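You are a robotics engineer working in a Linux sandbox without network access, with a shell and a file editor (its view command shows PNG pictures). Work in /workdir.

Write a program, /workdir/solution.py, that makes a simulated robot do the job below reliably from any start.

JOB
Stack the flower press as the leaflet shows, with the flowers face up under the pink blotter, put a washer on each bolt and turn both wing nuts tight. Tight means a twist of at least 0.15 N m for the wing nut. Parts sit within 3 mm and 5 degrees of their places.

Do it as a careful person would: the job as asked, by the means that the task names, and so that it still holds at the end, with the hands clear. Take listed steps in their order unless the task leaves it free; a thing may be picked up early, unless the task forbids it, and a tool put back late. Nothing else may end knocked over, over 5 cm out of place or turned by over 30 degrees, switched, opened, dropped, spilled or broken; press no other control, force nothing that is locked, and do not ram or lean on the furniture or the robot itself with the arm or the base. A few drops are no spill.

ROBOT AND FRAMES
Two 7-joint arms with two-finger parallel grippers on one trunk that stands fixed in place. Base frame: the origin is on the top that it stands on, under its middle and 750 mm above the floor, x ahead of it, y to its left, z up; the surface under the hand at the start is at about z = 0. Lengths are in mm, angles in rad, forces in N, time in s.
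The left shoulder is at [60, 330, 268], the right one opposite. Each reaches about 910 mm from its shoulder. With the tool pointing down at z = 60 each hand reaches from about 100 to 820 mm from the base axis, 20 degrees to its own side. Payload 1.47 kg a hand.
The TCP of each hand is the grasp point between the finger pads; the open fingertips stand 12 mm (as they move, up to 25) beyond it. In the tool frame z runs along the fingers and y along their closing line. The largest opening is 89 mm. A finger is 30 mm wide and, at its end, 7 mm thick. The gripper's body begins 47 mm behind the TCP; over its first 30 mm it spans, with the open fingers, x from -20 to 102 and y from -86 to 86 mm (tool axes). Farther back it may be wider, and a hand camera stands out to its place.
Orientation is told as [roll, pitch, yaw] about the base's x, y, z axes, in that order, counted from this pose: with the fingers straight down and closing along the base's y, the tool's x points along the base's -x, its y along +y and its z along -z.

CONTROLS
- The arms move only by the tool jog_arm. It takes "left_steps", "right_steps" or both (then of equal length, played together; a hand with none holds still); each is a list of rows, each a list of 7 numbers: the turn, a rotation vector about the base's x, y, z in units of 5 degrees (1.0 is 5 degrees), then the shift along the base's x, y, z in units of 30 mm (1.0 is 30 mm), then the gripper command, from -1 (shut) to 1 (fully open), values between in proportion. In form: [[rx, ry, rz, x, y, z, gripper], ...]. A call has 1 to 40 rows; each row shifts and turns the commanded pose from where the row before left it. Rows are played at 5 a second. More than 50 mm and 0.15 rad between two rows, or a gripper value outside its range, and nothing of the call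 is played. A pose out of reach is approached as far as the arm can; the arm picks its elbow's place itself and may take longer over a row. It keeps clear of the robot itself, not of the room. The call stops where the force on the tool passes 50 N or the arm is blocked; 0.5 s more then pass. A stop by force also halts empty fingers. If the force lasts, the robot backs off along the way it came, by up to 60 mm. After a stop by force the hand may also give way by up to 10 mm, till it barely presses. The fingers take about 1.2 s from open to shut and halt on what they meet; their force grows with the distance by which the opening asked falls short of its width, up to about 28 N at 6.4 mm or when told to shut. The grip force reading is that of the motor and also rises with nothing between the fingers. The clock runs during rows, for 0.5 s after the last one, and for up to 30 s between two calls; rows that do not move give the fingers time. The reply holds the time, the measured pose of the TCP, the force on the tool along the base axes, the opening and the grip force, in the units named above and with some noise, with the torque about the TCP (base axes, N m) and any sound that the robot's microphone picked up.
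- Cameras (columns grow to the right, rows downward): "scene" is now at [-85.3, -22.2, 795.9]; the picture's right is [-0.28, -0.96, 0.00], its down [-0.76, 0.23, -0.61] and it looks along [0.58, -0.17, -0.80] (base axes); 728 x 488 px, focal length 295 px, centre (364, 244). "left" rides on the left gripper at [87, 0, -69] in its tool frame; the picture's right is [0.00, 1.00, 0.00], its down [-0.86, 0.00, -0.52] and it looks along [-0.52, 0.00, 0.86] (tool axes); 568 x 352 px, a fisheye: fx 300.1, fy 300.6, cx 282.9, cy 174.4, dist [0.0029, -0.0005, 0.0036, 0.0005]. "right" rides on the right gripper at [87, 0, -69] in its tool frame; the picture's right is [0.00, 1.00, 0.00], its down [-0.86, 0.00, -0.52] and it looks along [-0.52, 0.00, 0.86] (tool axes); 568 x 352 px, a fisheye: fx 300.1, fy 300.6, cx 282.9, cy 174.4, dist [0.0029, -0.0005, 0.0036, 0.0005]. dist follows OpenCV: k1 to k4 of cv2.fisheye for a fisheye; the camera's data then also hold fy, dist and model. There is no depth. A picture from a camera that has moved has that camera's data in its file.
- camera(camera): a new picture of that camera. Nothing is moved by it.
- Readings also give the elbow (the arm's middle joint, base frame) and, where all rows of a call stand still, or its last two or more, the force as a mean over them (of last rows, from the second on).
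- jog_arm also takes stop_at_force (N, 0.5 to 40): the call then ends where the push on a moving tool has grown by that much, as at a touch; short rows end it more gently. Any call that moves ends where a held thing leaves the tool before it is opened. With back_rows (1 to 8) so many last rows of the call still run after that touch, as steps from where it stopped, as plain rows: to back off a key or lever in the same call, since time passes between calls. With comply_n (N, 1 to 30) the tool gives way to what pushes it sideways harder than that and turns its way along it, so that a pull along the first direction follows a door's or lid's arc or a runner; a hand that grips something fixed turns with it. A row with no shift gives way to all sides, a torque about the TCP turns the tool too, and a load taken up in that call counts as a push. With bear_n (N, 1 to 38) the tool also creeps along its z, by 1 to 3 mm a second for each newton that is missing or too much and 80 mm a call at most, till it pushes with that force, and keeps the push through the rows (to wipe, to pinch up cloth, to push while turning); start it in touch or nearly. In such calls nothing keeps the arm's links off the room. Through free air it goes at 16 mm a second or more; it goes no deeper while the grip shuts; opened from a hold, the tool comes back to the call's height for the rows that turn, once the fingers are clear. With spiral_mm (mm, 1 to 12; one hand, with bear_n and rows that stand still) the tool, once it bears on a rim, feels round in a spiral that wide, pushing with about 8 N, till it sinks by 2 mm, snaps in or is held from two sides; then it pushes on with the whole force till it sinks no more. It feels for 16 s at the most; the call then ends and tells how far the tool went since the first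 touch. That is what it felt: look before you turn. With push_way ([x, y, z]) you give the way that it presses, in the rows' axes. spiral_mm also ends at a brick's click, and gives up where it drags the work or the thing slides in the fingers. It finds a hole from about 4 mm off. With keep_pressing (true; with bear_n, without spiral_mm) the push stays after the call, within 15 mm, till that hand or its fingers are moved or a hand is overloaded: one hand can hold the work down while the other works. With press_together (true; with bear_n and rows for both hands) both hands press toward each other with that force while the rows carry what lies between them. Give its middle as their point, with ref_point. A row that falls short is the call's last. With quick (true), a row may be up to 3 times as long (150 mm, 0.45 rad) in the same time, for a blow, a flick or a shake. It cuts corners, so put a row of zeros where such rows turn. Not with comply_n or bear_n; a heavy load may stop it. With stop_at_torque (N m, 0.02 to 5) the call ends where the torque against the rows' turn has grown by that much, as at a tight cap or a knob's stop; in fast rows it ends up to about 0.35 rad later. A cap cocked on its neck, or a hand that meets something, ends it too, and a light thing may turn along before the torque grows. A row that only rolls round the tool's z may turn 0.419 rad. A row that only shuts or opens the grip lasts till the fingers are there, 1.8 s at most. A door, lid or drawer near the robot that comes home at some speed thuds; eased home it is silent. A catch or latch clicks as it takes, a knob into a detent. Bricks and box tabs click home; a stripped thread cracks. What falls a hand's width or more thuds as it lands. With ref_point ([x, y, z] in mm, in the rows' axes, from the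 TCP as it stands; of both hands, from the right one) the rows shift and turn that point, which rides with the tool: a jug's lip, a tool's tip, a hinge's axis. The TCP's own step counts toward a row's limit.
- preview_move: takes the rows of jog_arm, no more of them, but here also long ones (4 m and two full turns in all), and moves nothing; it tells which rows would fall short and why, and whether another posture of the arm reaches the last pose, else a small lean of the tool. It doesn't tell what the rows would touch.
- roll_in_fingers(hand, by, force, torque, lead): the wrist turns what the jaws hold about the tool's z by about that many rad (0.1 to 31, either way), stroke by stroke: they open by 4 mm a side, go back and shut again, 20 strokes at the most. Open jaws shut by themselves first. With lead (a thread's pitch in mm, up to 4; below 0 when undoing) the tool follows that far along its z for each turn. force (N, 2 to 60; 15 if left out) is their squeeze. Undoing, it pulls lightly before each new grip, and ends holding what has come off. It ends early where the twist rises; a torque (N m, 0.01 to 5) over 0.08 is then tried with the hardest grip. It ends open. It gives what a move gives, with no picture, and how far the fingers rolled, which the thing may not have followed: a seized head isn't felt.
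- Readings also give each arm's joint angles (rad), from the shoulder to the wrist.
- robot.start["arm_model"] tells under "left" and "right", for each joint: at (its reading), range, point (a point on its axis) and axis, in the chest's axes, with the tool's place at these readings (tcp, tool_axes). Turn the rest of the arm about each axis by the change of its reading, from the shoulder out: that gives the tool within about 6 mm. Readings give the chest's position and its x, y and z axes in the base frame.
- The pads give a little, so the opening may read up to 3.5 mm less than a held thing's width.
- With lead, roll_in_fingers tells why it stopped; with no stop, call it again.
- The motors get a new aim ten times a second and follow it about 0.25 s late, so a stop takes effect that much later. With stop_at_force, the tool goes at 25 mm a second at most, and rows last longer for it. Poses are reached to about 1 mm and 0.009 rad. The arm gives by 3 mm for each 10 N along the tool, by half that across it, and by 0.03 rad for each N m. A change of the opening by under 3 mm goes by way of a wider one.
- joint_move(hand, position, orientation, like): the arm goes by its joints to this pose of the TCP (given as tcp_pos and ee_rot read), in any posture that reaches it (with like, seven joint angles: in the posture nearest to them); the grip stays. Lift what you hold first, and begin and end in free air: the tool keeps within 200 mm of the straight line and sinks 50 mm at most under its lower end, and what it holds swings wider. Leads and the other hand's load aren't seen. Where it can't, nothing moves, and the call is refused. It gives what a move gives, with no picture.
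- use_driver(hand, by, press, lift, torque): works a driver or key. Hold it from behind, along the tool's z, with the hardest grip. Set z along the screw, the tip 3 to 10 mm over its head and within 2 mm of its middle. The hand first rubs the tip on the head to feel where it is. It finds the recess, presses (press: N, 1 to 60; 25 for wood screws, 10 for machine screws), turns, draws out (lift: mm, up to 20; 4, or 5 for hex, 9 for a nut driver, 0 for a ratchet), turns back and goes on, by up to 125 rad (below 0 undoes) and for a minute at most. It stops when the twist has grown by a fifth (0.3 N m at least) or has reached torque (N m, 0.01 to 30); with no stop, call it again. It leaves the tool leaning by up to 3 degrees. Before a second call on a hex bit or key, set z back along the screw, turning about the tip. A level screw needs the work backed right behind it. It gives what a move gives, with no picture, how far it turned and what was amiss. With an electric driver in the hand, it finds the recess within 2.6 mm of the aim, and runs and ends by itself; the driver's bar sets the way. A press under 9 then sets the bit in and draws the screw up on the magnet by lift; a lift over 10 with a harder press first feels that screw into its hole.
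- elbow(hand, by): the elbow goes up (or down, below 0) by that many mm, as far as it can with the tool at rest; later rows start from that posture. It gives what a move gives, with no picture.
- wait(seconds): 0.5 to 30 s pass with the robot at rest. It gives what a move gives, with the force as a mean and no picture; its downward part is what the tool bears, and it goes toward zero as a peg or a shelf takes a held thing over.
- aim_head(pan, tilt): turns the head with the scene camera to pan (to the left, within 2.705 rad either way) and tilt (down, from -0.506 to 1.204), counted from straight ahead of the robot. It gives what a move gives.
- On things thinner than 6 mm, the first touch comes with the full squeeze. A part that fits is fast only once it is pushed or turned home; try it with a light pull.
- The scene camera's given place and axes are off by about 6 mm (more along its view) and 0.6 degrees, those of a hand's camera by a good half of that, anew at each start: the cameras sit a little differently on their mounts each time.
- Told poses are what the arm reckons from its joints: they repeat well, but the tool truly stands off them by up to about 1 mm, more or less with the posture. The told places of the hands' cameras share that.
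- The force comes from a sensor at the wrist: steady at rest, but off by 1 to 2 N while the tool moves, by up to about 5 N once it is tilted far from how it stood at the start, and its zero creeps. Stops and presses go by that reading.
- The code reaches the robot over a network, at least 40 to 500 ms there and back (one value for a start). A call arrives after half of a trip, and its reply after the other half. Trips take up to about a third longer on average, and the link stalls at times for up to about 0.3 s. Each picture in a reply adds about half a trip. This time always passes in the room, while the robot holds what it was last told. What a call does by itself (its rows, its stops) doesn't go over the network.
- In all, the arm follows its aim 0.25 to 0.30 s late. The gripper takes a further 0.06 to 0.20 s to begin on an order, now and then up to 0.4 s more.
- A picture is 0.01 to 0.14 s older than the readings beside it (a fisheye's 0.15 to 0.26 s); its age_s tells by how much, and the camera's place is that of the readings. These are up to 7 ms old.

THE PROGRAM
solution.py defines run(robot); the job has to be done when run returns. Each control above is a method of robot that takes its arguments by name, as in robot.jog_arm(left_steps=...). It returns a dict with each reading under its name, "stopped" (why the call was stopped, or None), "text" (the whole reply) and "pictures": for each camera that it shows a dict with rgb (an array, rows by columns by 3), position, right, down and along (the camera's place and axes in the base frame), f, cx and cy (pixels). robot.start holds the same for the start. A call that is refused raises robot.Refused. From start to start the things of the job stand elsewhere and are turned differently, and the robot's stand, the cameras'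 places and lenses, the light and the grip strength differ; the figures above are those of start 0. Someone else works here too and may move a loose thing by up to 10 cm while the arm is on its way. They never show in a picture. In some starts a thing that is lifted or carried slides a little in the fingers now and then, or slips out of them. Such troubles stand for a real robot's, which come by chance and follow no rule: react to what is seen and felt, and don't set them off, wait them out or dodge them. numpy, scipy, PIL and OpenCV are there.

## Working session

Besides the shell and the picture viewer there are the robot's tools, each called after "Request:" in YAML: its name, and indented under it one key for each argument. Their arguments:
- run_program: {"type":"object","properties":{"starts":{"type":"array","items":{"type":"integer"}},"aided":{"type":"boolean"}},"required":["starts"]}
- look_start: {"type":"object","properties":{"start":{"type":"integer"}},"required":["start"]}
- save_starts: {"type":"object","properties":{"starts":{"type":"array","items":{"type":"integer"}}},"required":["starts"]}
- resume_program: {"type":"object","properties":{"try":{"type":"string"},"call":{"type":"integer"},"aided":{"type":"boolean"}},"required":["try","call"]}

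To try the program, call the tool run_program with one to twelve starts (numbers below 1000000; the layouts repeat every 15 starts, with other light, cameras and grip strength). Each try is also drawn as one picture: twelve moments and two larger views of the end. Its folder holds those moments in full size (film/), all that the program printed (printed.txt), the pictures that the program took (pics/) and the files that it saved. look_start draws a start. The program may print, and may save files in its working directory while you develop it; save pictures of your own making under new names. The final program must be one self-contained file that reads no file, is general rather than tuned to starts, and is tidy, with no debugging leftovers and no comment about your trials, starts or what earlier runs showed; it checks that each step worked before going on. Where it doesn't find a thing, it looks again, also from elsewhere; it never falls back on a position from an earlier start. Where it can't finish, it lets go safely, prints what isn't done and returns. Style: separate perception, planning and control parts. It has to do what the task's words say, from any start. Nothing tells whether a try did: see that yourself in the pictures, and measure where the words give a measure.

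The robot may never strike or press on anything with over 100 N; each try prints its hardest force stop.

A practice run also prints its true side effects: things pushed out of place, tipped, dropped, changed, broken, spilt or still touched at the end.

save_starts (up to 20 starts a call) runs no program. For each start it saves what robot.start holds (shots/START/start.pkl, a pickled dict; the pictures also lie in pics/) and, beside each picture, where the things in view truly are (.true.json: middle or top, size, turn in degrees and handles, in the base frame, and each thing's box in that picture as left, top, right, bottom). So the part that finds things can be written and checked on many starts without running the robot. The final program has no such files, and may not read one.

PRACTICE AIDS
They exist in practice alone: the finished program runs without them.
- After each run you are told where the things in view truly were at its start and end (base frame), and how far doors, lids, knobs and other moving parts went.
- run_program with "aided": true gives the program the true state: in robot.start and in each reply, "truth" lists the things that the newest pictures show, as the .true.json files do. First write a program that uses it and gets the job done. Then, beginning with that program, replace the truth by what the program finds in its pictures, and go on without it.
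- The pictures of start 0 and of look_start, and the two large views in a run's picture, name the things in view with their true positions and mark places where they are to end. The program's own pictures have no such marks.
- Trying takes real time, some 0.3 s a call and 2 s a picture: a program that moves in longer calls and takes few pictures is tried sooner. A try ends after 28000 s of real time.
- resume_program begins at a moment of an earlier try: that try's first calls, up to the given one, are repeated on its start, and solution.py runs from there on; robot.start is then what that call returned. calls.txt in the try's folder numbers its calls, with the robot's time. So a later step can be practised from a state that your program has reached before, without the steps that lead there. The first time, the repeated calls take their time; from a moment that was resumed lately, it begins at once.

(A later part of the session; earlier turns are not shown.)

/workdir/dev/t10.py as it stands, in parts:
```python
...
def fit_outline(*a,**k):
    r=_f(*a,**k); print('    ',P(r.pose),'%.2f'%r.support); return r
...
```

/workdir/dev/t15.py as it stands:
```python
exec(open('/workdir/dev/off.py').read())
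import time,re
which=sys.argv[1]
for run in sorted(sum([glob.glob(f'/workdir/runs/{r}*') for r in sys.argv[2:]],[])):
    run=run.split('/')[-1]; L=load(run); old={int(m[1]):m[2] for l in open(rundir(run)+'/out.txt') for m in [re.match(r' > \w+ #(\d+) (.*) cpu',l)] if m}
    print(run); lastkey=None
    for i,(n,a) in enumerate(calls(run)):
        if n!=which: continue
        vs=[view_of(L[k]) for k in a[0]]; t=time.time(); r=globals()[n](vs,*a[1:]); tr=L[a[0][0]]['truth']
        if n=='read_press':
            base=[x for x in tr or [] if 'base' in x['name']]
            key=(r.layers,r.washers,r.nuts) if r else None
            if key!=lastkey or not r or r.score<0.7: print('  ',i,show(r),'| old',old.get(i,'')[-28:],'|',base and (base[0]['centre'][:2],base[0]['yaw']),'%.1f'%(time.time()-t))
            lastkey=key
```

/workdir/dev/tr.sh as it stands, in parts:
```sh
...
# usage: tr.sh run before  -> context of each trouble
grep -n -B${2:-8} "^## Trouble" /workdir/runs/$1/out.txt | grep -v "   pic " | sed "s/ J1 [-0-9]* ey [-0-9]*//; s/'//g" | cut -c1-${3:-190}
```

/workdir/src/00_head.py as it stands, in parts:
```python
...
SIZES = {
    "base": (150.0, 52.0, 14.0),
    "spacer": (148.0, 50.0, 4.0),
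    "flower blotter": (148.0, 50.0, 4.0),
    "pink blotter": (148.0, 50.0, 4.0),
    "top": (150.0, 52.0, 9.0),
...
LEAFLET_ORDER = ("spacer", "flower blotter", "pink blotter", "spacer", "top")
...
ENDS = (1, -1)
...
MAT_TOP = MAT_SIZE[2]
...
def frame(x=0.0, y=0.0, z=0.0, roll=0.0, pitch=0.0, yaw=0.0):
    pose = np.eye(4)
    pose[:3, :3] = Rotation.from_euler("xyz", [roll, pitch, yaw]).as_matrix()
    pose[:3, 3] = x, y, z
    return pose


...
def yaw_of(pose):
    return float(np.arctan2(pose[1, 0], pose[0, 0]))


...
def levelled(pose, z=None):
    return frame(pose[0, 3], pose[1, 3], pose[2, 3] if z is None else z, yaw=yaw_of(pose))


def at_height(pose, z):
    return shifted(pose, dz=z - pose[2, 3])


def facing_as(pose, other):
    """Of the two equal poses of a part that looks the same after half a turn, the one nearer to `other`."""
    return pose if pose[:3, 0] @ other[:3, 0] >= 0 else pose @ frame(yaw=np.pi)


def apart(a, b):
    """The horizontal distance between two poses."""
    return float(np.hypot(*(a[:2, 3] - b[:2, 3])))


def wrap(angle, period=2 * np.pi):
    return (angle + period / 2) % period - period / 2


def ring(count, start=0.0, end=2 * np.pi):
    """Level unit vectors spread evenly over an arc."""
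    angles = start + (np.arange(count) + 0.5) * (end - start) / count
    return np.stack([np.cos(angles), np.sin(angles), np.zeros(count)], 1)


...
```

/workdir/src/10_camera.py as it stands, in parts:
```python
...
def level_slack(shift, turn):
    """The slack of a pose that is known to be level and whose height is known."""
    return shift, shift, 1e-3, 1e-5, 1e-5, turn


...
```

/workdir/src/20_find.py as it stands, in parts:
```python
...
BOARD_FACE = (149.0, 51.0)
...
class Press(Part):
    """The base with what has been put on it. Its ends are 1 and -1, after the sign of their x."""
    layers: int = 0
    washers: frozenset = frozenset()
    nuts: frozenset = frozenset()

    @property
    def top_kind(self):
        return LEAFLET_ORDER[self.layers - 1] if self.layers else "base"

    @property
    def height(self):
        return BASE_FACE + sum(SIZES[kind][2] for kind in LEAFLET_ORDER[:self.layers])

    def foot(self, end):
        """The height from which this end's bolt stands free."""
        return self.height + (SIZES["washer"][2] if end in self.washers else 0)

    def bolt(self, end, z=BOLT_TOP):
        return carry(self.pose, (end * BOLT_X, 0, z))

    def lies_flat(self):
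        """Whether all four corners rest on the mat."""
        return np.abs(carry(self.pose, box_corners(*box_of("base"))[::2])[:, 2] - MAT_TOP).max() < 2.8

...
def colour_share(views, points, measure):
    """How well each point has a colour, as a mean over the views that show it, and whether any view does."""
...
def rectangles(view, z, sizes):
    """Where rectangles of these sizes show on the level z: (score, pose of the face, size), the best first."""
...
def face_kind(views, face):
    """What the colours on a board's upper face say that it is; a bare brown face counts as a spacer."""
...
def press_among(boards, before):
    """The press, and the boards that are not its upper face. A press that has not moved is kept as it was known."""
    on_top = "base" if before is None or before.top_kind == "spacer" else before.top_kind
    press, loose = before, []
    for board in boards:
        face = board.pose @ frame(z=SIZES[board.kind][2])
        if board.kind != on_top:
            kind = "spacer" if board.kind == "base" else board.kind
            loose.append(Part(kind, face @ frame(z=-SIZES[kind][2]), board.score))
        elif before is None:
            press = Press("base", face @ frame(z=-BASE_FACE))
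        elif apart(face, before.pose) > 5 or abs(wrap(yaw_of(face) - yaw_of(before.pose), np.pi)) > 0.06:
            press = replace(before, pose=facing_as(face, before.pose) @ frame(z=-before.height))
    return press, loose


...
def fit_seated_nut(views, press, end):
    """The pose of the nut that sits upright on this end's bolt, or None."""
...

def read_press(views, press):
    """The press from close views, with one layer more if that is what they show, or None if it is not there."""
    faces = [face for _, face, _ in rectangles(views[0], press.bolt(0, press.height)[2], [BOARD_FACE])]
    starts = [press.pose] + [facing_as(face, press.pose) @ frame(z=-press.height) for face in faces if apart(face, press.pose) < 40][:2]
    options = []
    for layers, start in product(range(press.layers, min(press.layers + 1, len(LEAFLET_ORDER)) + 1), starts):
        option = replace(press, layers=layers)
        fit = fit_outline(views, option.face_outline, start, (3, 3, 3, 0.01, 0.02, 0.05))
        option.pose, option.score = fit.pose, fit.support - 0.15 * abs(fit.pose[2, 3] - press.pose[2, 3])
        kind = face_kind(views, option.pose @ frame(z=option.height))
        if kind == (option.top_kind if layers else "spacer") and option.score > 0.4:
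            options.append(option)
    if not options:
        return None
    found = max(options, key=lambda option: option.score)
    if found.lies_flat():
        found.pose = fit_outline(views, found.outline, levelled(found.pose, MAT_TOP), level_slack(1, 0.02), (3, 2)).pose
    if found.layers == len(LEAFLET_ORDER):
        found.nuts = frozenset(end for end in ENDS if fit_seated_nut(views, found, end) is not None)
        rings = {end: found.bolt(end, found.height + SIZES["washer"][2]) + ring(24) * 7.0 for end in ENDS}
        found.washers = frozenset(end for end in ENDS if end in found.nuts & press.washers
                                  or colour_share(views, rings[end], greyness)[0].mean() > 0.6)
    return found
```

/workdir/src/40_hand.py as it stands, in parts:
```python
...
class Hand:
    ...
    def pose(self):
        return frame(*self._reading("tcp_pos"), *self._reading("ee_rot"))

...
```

View /workdir/start0/pics/000_scene.png

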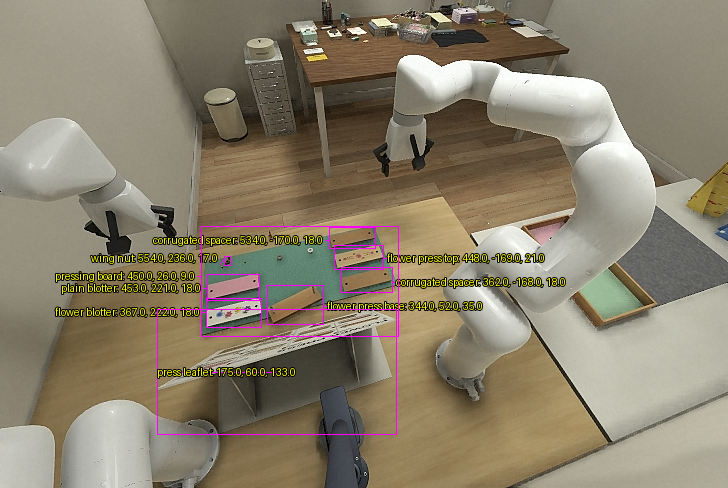

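```bash
cd /workdir && ls runs/016_start13 runs/016_start13/film | head -40; cat runs/016_start13/printed.txt | head -30; cat runs/016_start0/printed.txt | head -20; cat dev/data.py; grep -c "" runs/016_start13/calls.txt; grep -n "=====" runs/016_start13/out.txt runs/016_start2/out.txt
```

```text
runs/016_start13:
calls.pkl
calls.txt
film
film.png
log.pkl
out.txt
pics
printed.txt
solution.py

runs/016_start13/film:
00_0s.png
01_38s.png
02_77s.png
03_117s.png
04_165s.png
05_232s.png
06_324s.png
07_451s.png
08_627s.png
09_739s.png
10_867s.png
11_967s.png
Trouble with starting the right nut: the fingers missed the nut.
Trouble with starting the right nut: the fingers missed the nut.
Trouble with starting the right nut: the fingers have no room at the nut.
Trouble with starting the right nut: the fingers have no room at the nut.
Trouble with starting the right nut: the fingers have no room at the nut.
Trouble with starting the right nut: the fingers have no room at the nut.
Trouble with starting the right nut: the fingers have no room at the nut.
Not done: starting the right nut; tightening the left nut; tightening the right nut; trying the left nut again; the last look.
Trouble with placing the base: the base is not to be seen.
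Trouble with layer 1, the spacer: the spacer slipped out of the fingers.
Trouble with layer 1, the spacer: the spacer has moved.
Trouble with layer 1, the spacer: a finger met something on its way to the spacer.
Trouble with layer 4, the spacer: the fingers have no room at the spacer.
Trouble with layer 4, the spacer: the fingers have no room at the spacer.
Trouble with layer 4, the spacer: the fingers have no room at the spacer.
Trouble with layer 4, the spacer: the fingers have no room at the spacer.
Trouble with layer 4, the spacer: the fingers have no room at the spacer.
Trouble with layer 4, the spacer: the fingers have no room at the spacer.
Trouble with layer 4, the spacer: the fingers have no room at the spacer.
Not done: layer 4, the spacer; layer 5, the top; the left washer; the right washer; starting the left nut; starting the right nut; tightening the left nut; tightening the right nut; trying the left nut again; the last look.
exec(open('/workdir/dev/off.py').read())
NAMES={'flower press base':'base','corrugated spacer':'spacer','flower blotter':'flower blotter','plain blotter':'pink blotter','flower press top':'top','thick washer':'washer','wing nut':'nut','pressing board':'mat','press leaflet':'leaflet'}
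def truth_of(items):
    out=[]
    for t in items:
        k=NAMES.get(t['name'])
        if not k: continue
        p=frame(t['centre'][0],t['centre'][1],t['foot_top_z'][0],yaw=np.radians(t['yaw']))
        if not any(k==k2 and apart(p,p2)<3 for k2,p2,_ in out): out.append((k,p,t.get('tilt',0)))
    return out
def surveys():
    for r in sorted(glob.glob('/workdir/runs/01[14]_start*'),key=lambda r:int(r.split('start')[1])%15):
        L=pickle.load(open(r+'/log.pkl','rb'))
        if r.endswith('t18'): L=L[:2]+L[2:4]
        yield r.split('/')[-1],L[:4],truth_of([t for l in L[:4] for t in l['truth']])
512
runs/016_start13/out.txt:1:===== calibrating the left camera t 0.0 real 0
runs/016_start13/out.txt:35:===== calibrating the right camera t 53.7 real 65
runs/016_start13/out.txt:52:===== placing the base t 86.2 real 100
runs/016_start13/out.txt:97:===== layer 1, the spacer t 147.5 real 168
runs/016_start13/out.txt:135:===== layer 2, the flower blotter t 201.7 real 230
runs/016_start13/out.txt:176:===== layer 3, the pink blotter t 257.4 real 288
runs/016_start13/out.txt:216:===== layer 4, the spacer t 313.4 real 356
runs/016_start13/out.txt:282:===== layer 5, the top t 415.0 real 493
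runs/016_start13/out.txt:320:===== the left washer t 468.7 real 561
runs/016_start13/out.txt:357:===== the right washer t 514.8 real 633
runs/016_start13/out.txt:399:===== starting the left nut t 566.5 real 701
runs/016_start13/out.txt:439:===== starting the right nut t 630.2 real 822
runs/016_start2/out.txt:1:===== calibrating the left camera t 0.0 real 0
runs/016_start2/out.txt:35:===== calibrating the right camera t 61.6 real 72
runs/016_start2/out.txt:52:===== placing the base t 97.4 real 116
runs/016_start2/out.txt:96:===== layer 1, the spacer t 164.7 real 184
runs/016_start2/out.txt:163:===== layer 2, the flower blotter t 259.2 real 289
runs/016_start2/out.txt:200:===== layer 3, the pink blotter t 322.1 real 359
runs/016_start2/out.txt:245:===== layer 4, the spacer t 386.4 real 438
runs/016_start2/out.txt:281:===== layer 5, the top t 441.1 real 507
runs/016_start2/out.txt:324:===== the left washer t 503.9 real 584
runs/016_start2/out.txt:362:===== the right washer t 557.0 real 655
runs/016_start2/out.txt:402:===== starting the left nut t 614.4 real 731
runs/016_start2/out.txt:504:===== starting the right nut t 804.5 real 999
runs/016_start2/out.txt:567:===== tightening the left nut t 915.1 real 1146
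runs/016_start2/out.txt:653:===== tightening the right nut t 1250.5 real 2668
runs/016_start2/out.txt:737:===== trying the left nut again t 1581.2 real 3639
runs/016_start2/out.txt:773:===== the last look t 1659.7 real 3776
```

View /workdir/runs/016_start13/film.png

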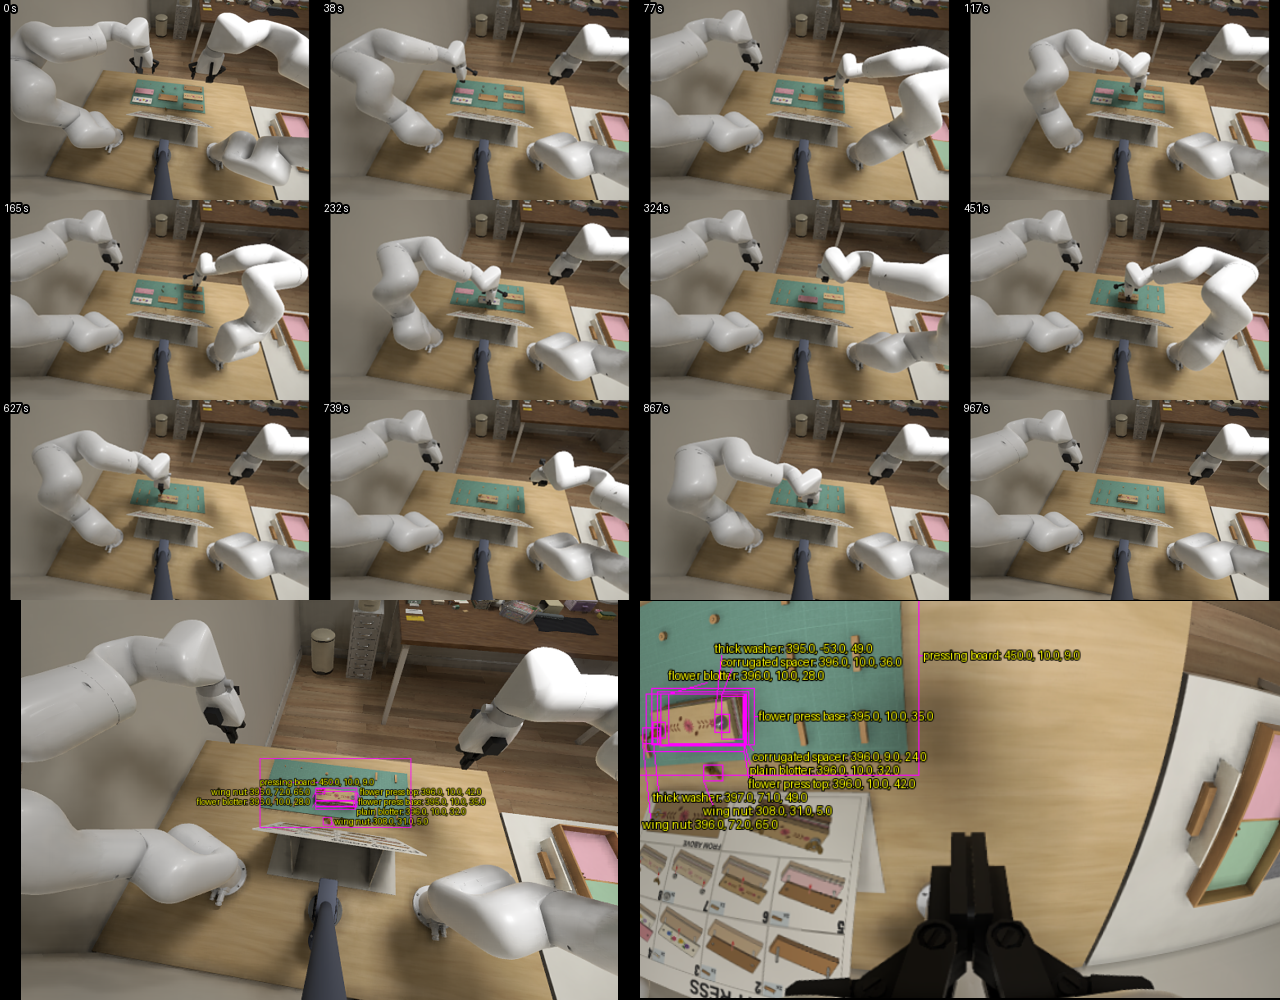

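```bash
cd /workdir && sed -n 439,520p runs/016_start13/out.txt | grep -v "   pic " | sed "s/ J1 [-0-9]* ey [-0-9]*//; s/'//g" | cut -c1-230
```

```text
===== starting the right nut t 630.2 real 822
   . 632 l n3 (388.0 -38.7 207.8 | 0.2 0.0 180.0) w0.0/0.0 F[-0.2, -0.6, -0.5] Tz0.00 [lift, park]   
   . 638 l n15 (305.2 57.5 112.4 | 0.0 0.0 -180.0) w0.0/0.0 F[0.0, -0.6, -0.5] Tz0.00 [travel, close_views]   
   . 640 l n7 (305.5 -22.8 111.9 | -0.1 -0.1 -180.0) w0.0/0.0 F[0.0, -0.5, -0.4] Tz-0.01 [travel, close_views]   
 > fit_part #82 nut (324.5 17.6 6.4 | 18.0 47.8 -155.1) s0.88 cpu 1.3
 > plan_grasps #83 [[39.97, grasp (-15.4 4.3 26.3 | 47.8 -18.0 -90.0) w22 o45 g0 sq0], [41.97, grasp (-15.4 4.3 26.3 | 47.8 -18.0 -90.0) w22 o41 g0 sq0], [42.47, grasp (-15.4 9.1 24.7 | 47.8 -18.0 -90.0) w22 o45 g0 sq0]] cpu 0.6
 > plan_grasps #84 [[40.51, grasp (-15.4 4.3 26.3 | -47.8 18.0 90.0) w22 o45 g0 sq0], [42.09, grasp (-15.4 4.3 26.3 | 47.8 -18.0 -90.0) w22 o45 g0 sq0], [42.51, grasp (-15.4 4.3 26.3 | -47.8 18.0 90.0) w22 o41 g0 sq0]] cpu 0.6
   . 648 l n14 (315.5 16.7 59.4 | 0.0 -0.1 115.0) w45.2/45.0 F[-0.1, -0.7, -0.2] Tz0.00 [pick_up, fetch]   
   . 650 l n1 (314.4 18.3 58.5 | 0.0 0.0 115.0) w45.2/45.0 F[0.1, -0.8, -0.1] Tz0.00 [settle, close_on]   
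   . 652 l n8 (314.7 18.3 34.7 | 0.0 -0.1 115.0) w45.2/45.0 F[0.1, -0.4, -0.4] Tz0.01 [advance, close_on] {stop_at_force: 4.0}  
   . 654 l n2 (314.6 18.4 34.7 | 0.0 -0.1 115.0) w15.1/15.5 F[0.0, -0.3, -0.2] Tz0.00 [set_opening, close_on]   
## Trouble with starting the right nut: the fingers missed the nut.
   . 656 l n7 (314.4 18.0 130.1 | -0.1 0.0 115.0) w15.1/15.5 F[-0.1, -0.7, -0.5] Tz0.00 [lift, let_go]   
   . 658 l n4 (313.9 18.8 210.5 | -0.1 0.0 115.0) w15.1/15.5 F[-0.2, -0.5, 0.0] Tz-0.01 [lift, park]   
   . 665 l n14 (389.0 60.3 140.5 | -0.2 -0.2 180.0) w0.0/0.0 F[-0.3, -0.5, -0.6] Tz0.00 [travel, close_views]   
   . 668 l n7 (389.2 -40.1 141.1 | -0.2 -0.2 180.0) w0.0/0.0 F[-0.5, -0.1, -0.6] Tz0.00 [travel, close_views]   
 > read_press #85 PRESS (396.7 9.6 8.2 | -0.1 0.1 88.8) L5 w[-1, 1] n[1] s0.88 cpu 0.0
   . 670 l n3 (388.9 -39.4 211.7 | -0.1 -0.1 180.0) w0.0/0.0 F[-0.1, -0.9, -0.5] Tz0.00 [lift, park]   
   . 674 r n5 (435.4 -270.5 233.1 | 0.4 21.9 180.0) w0.0/0.0 F[0.3, 0.2, -0.5] Tz-0.03 [views_from_above, survey]   
   . 677 r n8 (435.2 -70.0 233.8 | 0.4 21.9 -179.9) w0.0/0.0 F[0.3, 0.1, -0.6] Tz-0.03 [views_from_above, survey]   
   . 682 l n5 (435.7 271.2 233.2 | 0.2 22.0 -179.8) w0.0/0.0 F[-0.4, -0.3, -0.5] Tz0.01 [views_from_above, survey]   
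   . 685 l n8 (434.8 70.8 232.8 | 0.2 22.0 -179.8) w0.0/0.0 F[-0.1, -0.4, -0.1] Tz0.02 [views_from_above, survey]   
 > read_scene #86 mat (450.5 9.4 -0.0 | -0.0 -0.0 0.0) leaf (269.2 -14.0 0.0 | -0.0 -27.0 -1.0)
      PRESS (387.9 4.0 -0.0 | 8.9 0.7 89.0) L5 w[-1, 1] n[1] s0.88
      nut (317.9 13.1 2.3 | 32.2 17.1 -160.0) s0.79 cpu 8.1
   . 699 l n15 (297.3 52.9 111.9 | 0.0 -0.1 180.0) w0.0/0.0 F[-0.2, -0.2, -0.8] Tz-0.01 [travel, close_views]   
   . 702 l n7 (297.3 -27.1 111.5 | -0.1 -0.2 180.0) w0.0/0.0 F[-0.2, -0.3, -0.6] Tz-0.01 [travel, close_views]   
 > fit_part #87 nut (319.4 16.0 2.3 | -9.9 -26.0 17.6) s0.91 cpu 1.2
 > plan_grasps #88 [[36.04, grasp (9.9 -4.4 32.9 | 28.1 -23.3 82.9) w29 o45 g1 sq0], [36.53, grasp (9.1 -3.2 31.4 | 26.0 -9.9 90.0) w29 o45 g0 sq0], [38.04, grasp (9.9 -4.4 32.9 | 28.1 -23.3 82.9) w29 o41 g1 sq0]] cpu 0.4
 > plan_grasps #89 [[36.41, grasp (9.9 -4.4 32.9 | -28.1 23.3 -97.1) w29 o45 g1 sq0], [36.90, grasp (9.1 -3.2 31.4 | -26.0 9.9 -90.0) w29 o45 g0 sq0], [38.41, grasp (9.9 -4.4 32.9 | 28.1 -23.3 82.9) w29 o45 g1 sq0]] cpu 0.5
   . 710 l n16 (315.5 9.0 59.2 | -0.2 -15.4 107.8) w44.8/45.0 F[-0.1, 0.0, -0.6] Tz0.00 [pick_up, fetch]   
   . 711 l n1 (315.3 9.9 60.5 | -0.2 -15.4 108.8) w44.8/45.0 F[-0.3, -0.3, -0.7] Tz-0.02 [settle, close_on]   
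   . 712 l n1 (316.3 11.1 59.3 | -0.2 -15.4 109.3) w44.8/45.0 F[-0.3, -0.1, -0.6] Tz-0.02 [settle, close_on]   
   . 715 l n7 (314.9 16.1 40.2 | -0.2 -15.4 109.3) w44.8/45.0 F[-0.1, -0.1, -0.8] Tz0.00 [advance, close_on] {stop_at_force: 4.0}  
   . 717 l n12 (314.1 17.5 34.6 | -0.2 -15.4 109.3) w44.8/45.0 F[-0.7, 0.5, 0.1] Tz0.00 [advance, close_on] {stop_at_force: 2.5} stopped in row 10 (left hand): the force on the tool changed by as much as was asked; the  
   . 718 l n1 (314.3 17.3 36.7 | -0.2 -15.3 109.3) w44.8/45.0 F[0.2, -0.2, -0.6] Tz0.00 [lift, close_on]   
   . 720 l n2 (314.3 17.4 36.6 | -0.2 -15.4 109.3) w22.9/22.8 F[0.2, -0.3, -0.9] Tz-0.01 [set_opening, close_on]   
## Trouble with starting the right nut: the fingers missed the nut.
   . 722 l n7 (314.3 17.3 130.4 | -0.2 -15.3 109.3) w22.9/22.8 F[-0.1, 0.3, -0.7] Tz-0.01 [lift, let_go]   
   . 724 l n4 (313.8 17.7 210.1 | -0.2 -15.3 109.3) w22.9/22.8 F[0.0, -0.1, -0.6] Tz-0.01 [lift, park]   
   . 730 l n14 (388.6 59.4 139.3 | 0.1 0.0 -179.9) w0.0/0.0 F[-0.3, -0.2, -0.7] Tz-0.01 [travel, close_views]   
   . 733 l n7 (388.8 -40.8 139.9 | 0.1 0.0 -179.9) w0.0/0.0 F[-0.1, -0.1, -0.7] Tz0.00 [travel, close_views]   
 > read_press #90 PRESS (396.9 9.7 8.4 | 0.0 0.1 88.8) L5 w[-1, 1] n[1] s0.85 cpu 0.0
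   . 735 l n3 (388.9 -41.3 210.5 | 0.1 0.1 -179.9) w0.0/0.0 F[-0.6, 0.1, -0.2] Tz-0.03 [lift, park]   
   . 739 r n5 (435.6 -269.6 233.3 | 0.1 22.0 179.9) w0.0/0.0 F[0.4, 0.2, -0.4] Tz-0.04 [views_from_above, survey]   
   . 742 r n8 (435.0 -69.6 233.4 | 0.1 22.0 179.9) w0.0/0.0 F[0.4, 0.2, -0.6] Tz-0.04 [views_from_above, survey]   
   . 747 l n5 (435.2 271.4 233.2 | 0.2 21.9 -179.9) w0.0/0.0 F[-0.6, -0.2, -0.6] Tz0.00 [views_from_above, survey]   
   . 750 l n8 (434.9 71.4 232.9 | 0.2 22.0 -179.9) w0.0/0.0 F[-0.1, -0.1, -0.9] Tz0.00 [views_from_above, survey]   
 > read_scene #91 mat (450.4 9.4 -0.0 | -0.0 -0.0 -0.0) leaf (271.2 -12.0 0.0 | -0.0 -27.0 -1.0)
      PRESS (383.2 18.4 -3.4 | 14.5 2.4 89.6) L5 w[-1, 1] n[1] s0.85
      washer (395.3 -53.4 46.1 | 1.2 -4.0 -0.0) s0.79
      nut (312.2 35.7 2.3 | 20.0 -30.6 39.5) s0.68
      nut (396.3 70.5 52.0 | 0.0 0.0 105.0) s0.61 cpu 7.2
   . 765 l n14 (291.7 75.5 112.2 | 0.0 -0.3 -180.0) w0.0/0.0 F[-0.3, -0.2, -0.4] Tz-0.01 [travel, close_views]   
   . 768 l n7 (292.0 -3.8 111.7 | 0.0 -0.3 -180.0) w0.0/0.0 F[-0.3, -0.1, -0.6] Tz-0.01 [travel, close_views]   
 > fit_part #92 nut (315.2 27.4 9.7 | 118.0 0.1 -120.4) s0.90 cpu 1.0
 > plan_grasps #93 [] cpu 0.0
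 > plan_grasps #94 [] cpu 0.1
## Trouble with starting the right nut: the fingers have no room at the nut.
   . 770 l n2 (291.9 -3.9 130.7 | 0.1 -0.3 -180.0) w0.0/0.0 F[-0.2, -0.1, -0.5] Tz-0.01 [lift, let_go]   
   . 772 l n4 (291.9 -3.5 210.1 | 0.1 -0.3 180.0) w0.0/0.0 F[-0.4, -0.3, -0.5] Tz-0.01 [lift, park]   
   . 779 l n14 (389.7 61.2 139.6 | 0.0 -0.1 180.0) w0.0/0.0 F[-0.2, -0.4, -0.7] Tz0.00 [travel, close_views]   
```

```bash
cd /workdir && cp -r src /tmp/src_016b && python - <<'EOF'
import re
def sub(path, old, new, count=1):
    s=open(path).read()
    assert s.count(old)>=1, (path, old[:60])
    open(path,'w').write(s.replace(old,new,count))

F='src/20_find.py'
sub(F,'''    """The base with what has been put on it. Its ends are 1 and -1, after the sign of their x."""
    layers: int = 0
    washers: frozenset = frozenset()
    nuts: frozenset = frozenset()
''','''    """The base with what has been put on it. Its ends are 1 and -1, after the sign of their x.

    `sure`: the last close look found it at this pose.
    """
    layers: int = 0
    washers: frozenset = frozenset()
    nuts: frozenset = frozenset()
    sure: bool = False
''')
sub(F,'''        elif apart(face, before.pose) > 5 or abs(wrap(yaw_of(face) - yaw_of(before.pose), np.pi)) > 0.06:
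            press = replace(before, pose=facing_as(face, before.pose) @ frame(z=-before.height))
''','''        elif not before.sure:
            askew = abs(wrap(yaw_of(face) - yaw_of(before.pose), np.pi))
            if apart(face, before.pose) > 6 or askew > 0.08 or not before.lies_flat():
                press = replace(before, pose=facing_as(face, before.pose) @ frame(z=-before.height))
''')
s=open(F).read()
i=s.index('def read_press(')
s=s[:i]+'''def read_press(views, press):
    """The press from close views, with one layer more if they show one, or None if it is not flat on the mat there."""
    before = levelled(press.pose, MAT_TOP)
    faces = [face for _, face, _ in rectangles(views[0], MAT_TOP + press.height, [BOARD_FACE])]
    starts = [before] + [at_height(facing_as(face, before), MAT_TOP) for face in faces if apart(face, before) < 40][:2]
    options = []
    for layers, start in product(range(press.layers, min(press.layers + 1, len(LEAFLET_ORDER)) + 1), starts):
        option = replace(press, layers=layers, sure=True)
        fit = fit_outline(views, option.face_outline, start, (3, 3, 3, 0.01, 0.02, 0.05))
        option.pose, option.score = fit.pose, fit.support - 0.15 * abs(fit.pose[2, 3] - MAT_TOP)
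        kind = face_kind(views, option.pose @ frame(z=option.height))
        if kind == (option.top_kind if layers else "spacer") and option.score > 0.45 and option.lies_flat():
            options.append(option)
    if not options:
        return None
    found = max(options, key=lambda option: option.score)
    found.pose = fit_outline(views, found.outline, levelled(found.pose, MAT_TOP), level_slack(1, 0.02), (3, 2)).pose
    if found.layers == len(LEAFLET_ORDER):
        found.nuts = frozenset(end for end in ENDS if fit_seated_nut(views, found, end) is not None)
        rings = {end: found.bolt(end, found.height + SIZES["washer"][2]) + ring(24) * 7.0 for end in ENDS}
        found.washers = frozenset(end for end in ENDS if end in found.nuts & press.washers
                                  or colour_share(views, rings[end], greyness)[0].mean() > 0.6)
    return found
'''
open(F,'w').write(s)
EOF
python dev/t15.py read_press 016 015 2>&1 | cut -c1-200 | awk 'length>0' | head -110
```

```text
015_start1
   8 PRESS (434.6 60.9 8.0 | 0.0 0.0 90.5) L0 w[] n[] s0.92 | old 4 0.0 90.5) L0 w[] n[] s0.78 | ([435.0, 60.0], 90.0) 0.4
   17 PRESS (434.4 60.2 8.0 | 0.0 0.0 90.8) L1 w[] n[] s0.83 | old 1 0.2 90.6) L1 w[] n[] s0.76 | ([435.0, 60.0], 90.0) 0.5
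   26 PRESS (434.7 60.8 8.0 | 0.0 -0.0 90.2) L2 w[] n[] s0.79 | old  -0.3 89.9) L2 w[] n[] s0.74 | ([435.0, 60.0], 90.0) 0.4
   35 PRESS (434.3 61.0 8.0 | 0.0 0.0 90.5) L3 w[] n[] s0.83 | old  -0.4 89.8) L3 w[] n[] s0.68 | ([435.0, 60.0], 90.0) 0.3
   44 PRESS (434.6 60.4 8.0 | 0.0 0.0 90.3) L4 w[] n[] s0.87 | old 9 0.2 90.4) L4 w[] n[] s0.83 | ([435.0, 60.0], 90.0) 0.3
   63 PRESS (435.6 59.6 8.0 | 0.0 -0.0 89.8) L5 w[] n[] s0.95 | old  -0.4 89.6) L5 w[] n[] s0.79 | ([435.0, 59.0], 90.0) 0.3
   76 PRESS (435.3 60.2 8.0 | 0.0 -0.0 89.8) L5 w[1] n[] s0.91 | old -0.4 89.6) L5 w[1] n[] s0.71 | ([435.0, 59.0], 90.0) 0.2
   85 PRESS (435.1 60.2 8.0 | 0.0 -0.0 89.8) L5 w[-1, 1] n[] s0.93 | old  89.7) L5 w[-1, 1] n[] s0.66 | ([435.0, 59.0], 90.0) 0.2
   94 PRESS (435.0 61.1 8.0 | 0.0 0.0 89.0) L5 w[-1, 1] n[1] s0.89 | old 89.0) L5 w[-1, 1] n[1] s0.71 | ([435.0, 60.0], 89.0) 0.5
   103 PRESS (434.7 60.9 8.0 | -0.0 -0.0 88.8) L5 w[-1, 1] n[-1, 1] s0.90 | old ) L5 w[-1, 1] n[-1, 1] s0.74 | ([435.0, 60.0], 89.0) 0.9
015_start3
   3 PRESS (384.0 -75.7 8.0 | -0.0 0.0 152.1) L0 w[] n[] s0.82 | old None | ([374.0, -75.0], -28.0) 0.3
   21 PRESS (435.9 -40.3 8.0 | 0.0 0.0 89.9) L1 w[] n[] s0.75 | old 8 0.3 90.0) L1 w[] n[] s0.73 | ([436.0, -40.0], 90.0) 0.3
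   30 PRESS (436.1 -40.3 8.0 | 0.0 -0.0 90.1) L2 w[] n[] s0.82 | old  -0.2 89.7) L2 w[] n[] s0.75 | ([436.0, -40.0], 90.0) 0.4
   39 PRESS (435.6 -40.4 8.0 | 0.0 -0.0 90.2) L3 w[] n[] s0.85 | old  -0.2 90.0) L3 w[] n[] s0.86 | ([436.0, -40.0], 90.0) 0.3
   50 PRESS (436.8 -40.6 8.0 | -0.0 0.0 89.7) L4 w[] n[] s0.87 | old 6 0.2 89.9) L4 w[] n[] s0.81 | ([436.0, -40.0], 90.0) 0.3
   59 PRESS (436.1 -40.3 8.0 | 0.0 0.0 89.8) L5 w[] n[] s0.92 | old 1 0.3 89.9) L5 w[] n[] s0.78 | ([436.0, -40.0], 90.0) 0.4
   68 PRESS (435.9 -40.7 8.0 | 0.0 0.0 90.0) L5 w[1] n[] s0.95 | old -0.0 90.0) L5 w[1] n[] s0.82 | ([436.0, -40.0], 90.0) 0.2
   81 PRESS (436.7 -40.5 8.0 | 0.0 0.0 89.8) L5 w[-1, 1] n[] s0.86 | old  89.8) L5 w[-1, 1] n[] s0.76 | ([436.0, -40.0], 90.0) 0.2
   90 PRESS (436.8 -42.0 8.0 | 0.0 0.0 89.2) L5 w[-1, 1] n[1] s0.87 | old 89.2) L5 w[-1, 1] n[1] s0.74 | ([436.0, -41.0], 89.0) 0.5
   99 PRESS (440.9 -43.6 8.0 | 0.0 0.0 86.1) L5 w[-1, 1] n[-1, 1] s0.89 | old ) L5 w[-1, 1] n[-1, 1] s0.75 | ([441.0, -43.0], 86.0) 0.8
   100 PRESS (441.0 -43.8 8.0 | 0.0 0.0 85.9) L5 w[-1, 1] n[-1, 1] s0.56 | old ) L5 w[-1, 1] n[-1, 1] s0.61 | ([441.0, -43.0], 86.0) 1.1
016_start0
   12 PRESS (435.8 27.1 8.0 | 0.0 0.0 89.6) L0 w[] n[] s0.91 | old 4 0.3 89.7) L0 w[] n[] s0.74 | ([436.0, 27.0], -90.0) 0.4
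   20 PRESS (435.9 27.3 8.0 | 0.0 0.0 89.5) L0 w[] n[] s0.68 | old 2 0.2 89.6) L0 w[] n[] s0.66 | ([436.0, 27.0], -90.0) 0.5
   41 PRESS (436.2 27.9 8.0 | -0.0 0.0 89.4) L1 w[] n[] s0.83 | old 7 0.6 89.5) L1 w[] n[] s0.61 | ([436.0, 27.0], -90.0) 0.4
   51 PRESS (435.7 27.2 8.0 | 0.0 -0.0 89.9) L2 w[] n[] s0.83 | old 3 0.1 89.8) L2 w[] n[] s0.81 | ([436.0, 27.0], -90.0) 0.3
   60 PRESS (435.4 27.1 8.0 | 0.0 0.0 90.0) L3 w[] n[] s0.86 | old  -0.0 89.8) L3 w[] n[] s0.78 | ([436.0, 27.0], -90.0) 0.4
016_start10
   8 PRESS (461.0 82.9 8.0 | 0.0 -0.0 92.9) L0 w[] n[] s0.93 | old  -0.1 92.9) L0 w[] n[] s0.86 | ([462.0, 83.0], -87.0) 0.5
   17 PRESS (460.5 83.5 8.0 | 0.0 0.0 92.8) L1 w[] n[] s0.80 | old 1 0.4 93.1) L0 w[] n[] s0.68 | ([462.0, 83.0], -87.0) 0.4
   28 PRESS (461.6 83.0 8.0 | 0.0 -0.0 92.8) L2 w[] n[] s0.81 | old  -0.6 92.4) L2 w[] n[] s0.76 | ([462.0, 83.0], -87.0) 0.4
   37 PRESS (461.7 83.0 8.0 | -0.0 0.0 92.6) L3 w[] n[] s0.88 | old 3 0.1 92.7) L3 w[] n[] s0.82 | ([462.0, 83.0], -87.0) 0.3
   46 PRESS (460.7 83.2 8.0 | 0.0 0.0 92.5) L4 w[] n[] s0.85 | old 6 0.6 92.9) L4 w[] n[] s0.77 | ([462.0, 83.0], -87.0) 0.3
   55 PRESS (460.0 83.6 8.0 | 0.0 0.0 91.8) L5 w[] n[] s0.88 | old 3 0.4 92.0) L5 w[] n[] s0.66 | ([462.0, 83.0], -88.0) 0.3
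   64 PRESS (460.9 82.8 8.0 | 0.0 -0.0 91.9) L5 w[1] n[] s0.94 | old -0.3 91.7) L5 w[1] n[] s0.71 | ([462.0, 83.0], -88.0) 0.2
   73 PRESS (461.0 82.7 8.0 | 0.0 0.0 91.9) L5 w[-1, 1] n[] s0.90 | old  91.7) L5 w[-1, 1] n[] s0.70 | ([462.0, 83.0], -88.0) 0.2
   91 PRESS (460.5 82.7 8.0 | 0.0 0.0 92.0) L5 w[-1, 1] n[1] s0.86 | old 91.9) L5 w[-1, 1] n[1] s0.58 | ([461.0, 82.0], -87.0) 0.5
   100 PRESS (462.0 81.4 8.0 | 0.0 -0.0 90.7) L5 w[-1, 1] n[-1, 1] s0.85 | old ) L5 w[-1, 1] n[-1, 1] s0.70 | ([463.0, 81.0], -89.0) 0.9
016_start13
   8 PRESS (395.4 9.9 8.0 | 0.0 0.0 90.1) L0 w[] n[] s0.94 | old 3 0.2 90.2) L0 w[] n[] s0.84 | ([395.0, 10.0], 90.0) 0.4
   17 PRESS (394.6 8.9 8.0 | 0.0 0.0 90.1) L1 w[] n[] s0.81 | old 9 0.5 90.2) L1 w[] n[] s0.76 | ([395.0, 10.0], 90.0) 0.5
   26 PRESS (395.3 10.0 8.0 | 0.0 -0.0 90.2) L2 w[] n[] s0.83 | old  -0.3 89.9) L2 w[] n[] s0.79 | ([395.0, 10.0], 90.0) 0.4
   35 PRESS (395.8 10.0 8.0 | 0.0 0.0 90.0) L3 w[] n[] s0.84 | old  -0.2 89.8) L3 w[] n[] s0.73 | ([395.0, 10.0], 90.0) 0.4
   45 PRESS (395.4 9.5 8.0 | 0.0 -0.0 89.7) L4 w[] n[] s0.87 | old  -0.1 89.6) L4 w[] n[] s0.78 | ([395.0, 10.0], 90.0) 0.3
   54 PRESS (395.1 9.5 8.0 | 0.0 0.0 89.3) L5 w[] n[] s0.89 | old 2 0.2 89.4) L5 w[] n[] s0.78 | ([395.0, 10.0], 90.0) 0.5
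   63 PRESS (396.0 10.1 8.0 | 0.0 0.0 89.5) L5 w[1] n[] s0.96 | old  0.1 89.5) L5 w[1] n[] s0.79 | ([395.0, 10.0], 90.0) 0.2
   72 PRESS (395.1 9.4 8.0 | 0.0 0.0 89.4) L5 w[-1, 1] n[] s0.89 | old  89.6) L5 w[-1, 1] n[] s0.70 | ([395.0, 10.0], 90.0) 0.3
   81 PRESS (396.4 9.6 8.0 | 0.0 0.0 88.8) L5 w[-1, 1] n[1] s0.88 | old 88.8) L5 w[-1, 1] n[1] s0.67 | ([395.0, 10.0], 89.0) 0.6
016_start2
   8 PRESS (450.2 -43.1 8.0 | 0.0 0.0 93.4) L0 w[] n[] s0.92 | old 4 0.2 93.5) L0 w[] n[] s0.75 | ([451.0, -43.0], 93.0) 0.4
   17 PRESS (449.8 -43.3 8.0 | 0.0 0.0 93.8) L1 w[] n[] s0.82 | old 4 0.4 93.7) L0 w[] n[] s0.65 | ([451.0, -43.0], 93.0) 0.4
   28 PRESS (450.6 -43.7 8.0 | 0.0 0.0 93.2) L2 w[] n[] s0.83 | old 1 0.6 93.4) L2 w[] n[] s0.79 | ([451.0, -43.0], 93.0) 0.3
   38 PRESS (450.7 -43.7 8.0 | 0.0 0.0 92.7) L3 w[] n[] s0.80 | old 2 0.4 92.6) L3 w[] n[] s0.66 | ([451.0, -43.0], 93.0) 0.3
   47 PRESS (450.7 -43.1 8.0 | 0.0 0.0 93.0) L4 w[] n[] s0.90 | old 8 0.4 93.2) L4 w[] n[] s0.78 | ([451.0, -43.0], 93.0) 0.3
   57 PRESS (450.3 -43.8 8.0 | 0.0 0.0 92.9) L5 w[] n[] s0.91 | old 3 0.6 93.2) L5 w[] n[] s0.80 | ([451.0, -43.0], 93.0) 0.3
   66 PRESS (450.5 -44.1 8.0 | 0.0 0.0 93.0) L5 w[1] n[] s0.89 | old  0.6 93.2) L5 w[1] n[] s0.72 | ([451.0, -43.0], 93.0) 0.2
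   75 PRESS (450.3 -43.7 8.0 | 0.0 0.0 93.0) L5 w[-1, 1] n[] s0.94 | old  93.2) L5 w[-1, 1] n[] s0.80 | ([451.0, -43.0], 93.0) 0.2
   90 PRESS (444.9 -42.2 8.0 | 0.0 0.0 88.5) L5 w[-1, 1] n[1] s0.88 | old None | ([445.0, -42.0], 89.0) 0.5
   107 PRESS (445.9 -44.1 8.0 | 0.0 0.0 86.3) L5 w[-1, 1] n[-1, 1] s0.87 | old ) L5 w[-1, 1] n[-1, 1] s0.73 | ([446.0, -43.0], 86.0) 0.9
016_start4
   8 PRESS (380.5 -90.5 8.0 | 0.0 -0.0 89.8) L0 w[] n[] s0.94 | old  -0.1 89.8) L0 w[] n[] s0.90 | ([380.0, -91.0], 90.0) 0.4
   17 PRESS (380.4 -91.1 8.0 | 0.0 0.0 90.1) L1 w[] n[] s0.86 | old 1 0.2 90.1) L1 w[] n[] s0.87 | ([380.0, -91.0], 90.0) 0.5
   26 PRESS (380.2 -90.4 8.0 | 0.0 -0.0 89.9) L2 w[] n[] s0.85 | old  -0.2 89.6) L2 w[] n[] s0.85 | ([380.0, -91.0], 90.0) 0.3
   36 PRESS (381.2 -90.5 8.0 | -0.0 -0.0 90.0) L3 w[] n[] s0.84 | old  -0.6 89.6) L3 w[] n[] s0.75 | ([380.0, -91.0], 90.0) 0.3
   45 PRESS (379.7 -90.8 8.0 | 0.0 -0.0 90.0) L4 w[] n[] s0.90 | old  -0.3 90.1) L4 w[] n[] s0.77 | ([380.0, -91.0], 90.0) 0.3
   56 PRESS (380.2 -91.2 8.0 | 0.0 0.0 89.9) L5 w[] n[] s0.90 | old 3 0.2 90.0) L5 w[] n[] s0.82 | ([380.0, -91.0], 90.0) 0.3
   65 PRESS (380.2 -91.3 8.0 | 0.0 0.0 90.0) L5 w[1] n[] s0.91 | old  0.1 90.0) L5 w[1] n[] s0.76 | ([380.0, -91.0], 90.0) 0.3
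   78 PRESS (380.3 -91.4 8.0 | 0.0 0.0 89.8) L5 w[-1, 1] n[] s0.93 | old  89.9) L5 w[-1, 1] n[] s0.82 | ([380.0, -91.0], 90.0) 0.2
   118 PRESS (379.5 -92.9 8.0 | -0.0 0.0 89.6) L5 w[-1, 1] n[1] s0.88 | old 89.7) L5 w[-1, 1] n[1] s0.73 | ([379.0, -92.0], 90.0) 0.6
   132 PRESS (381.1 -93.1 8.0 | 0.0 -0.0 86.7) L5 w[-1, 1] n[-1, 1] s0.80 | old ) L5 w[-1, 1] n[-1, 1] s0.70 | ([381.0, -92.0], 87.0) 0.9
016_start7
```

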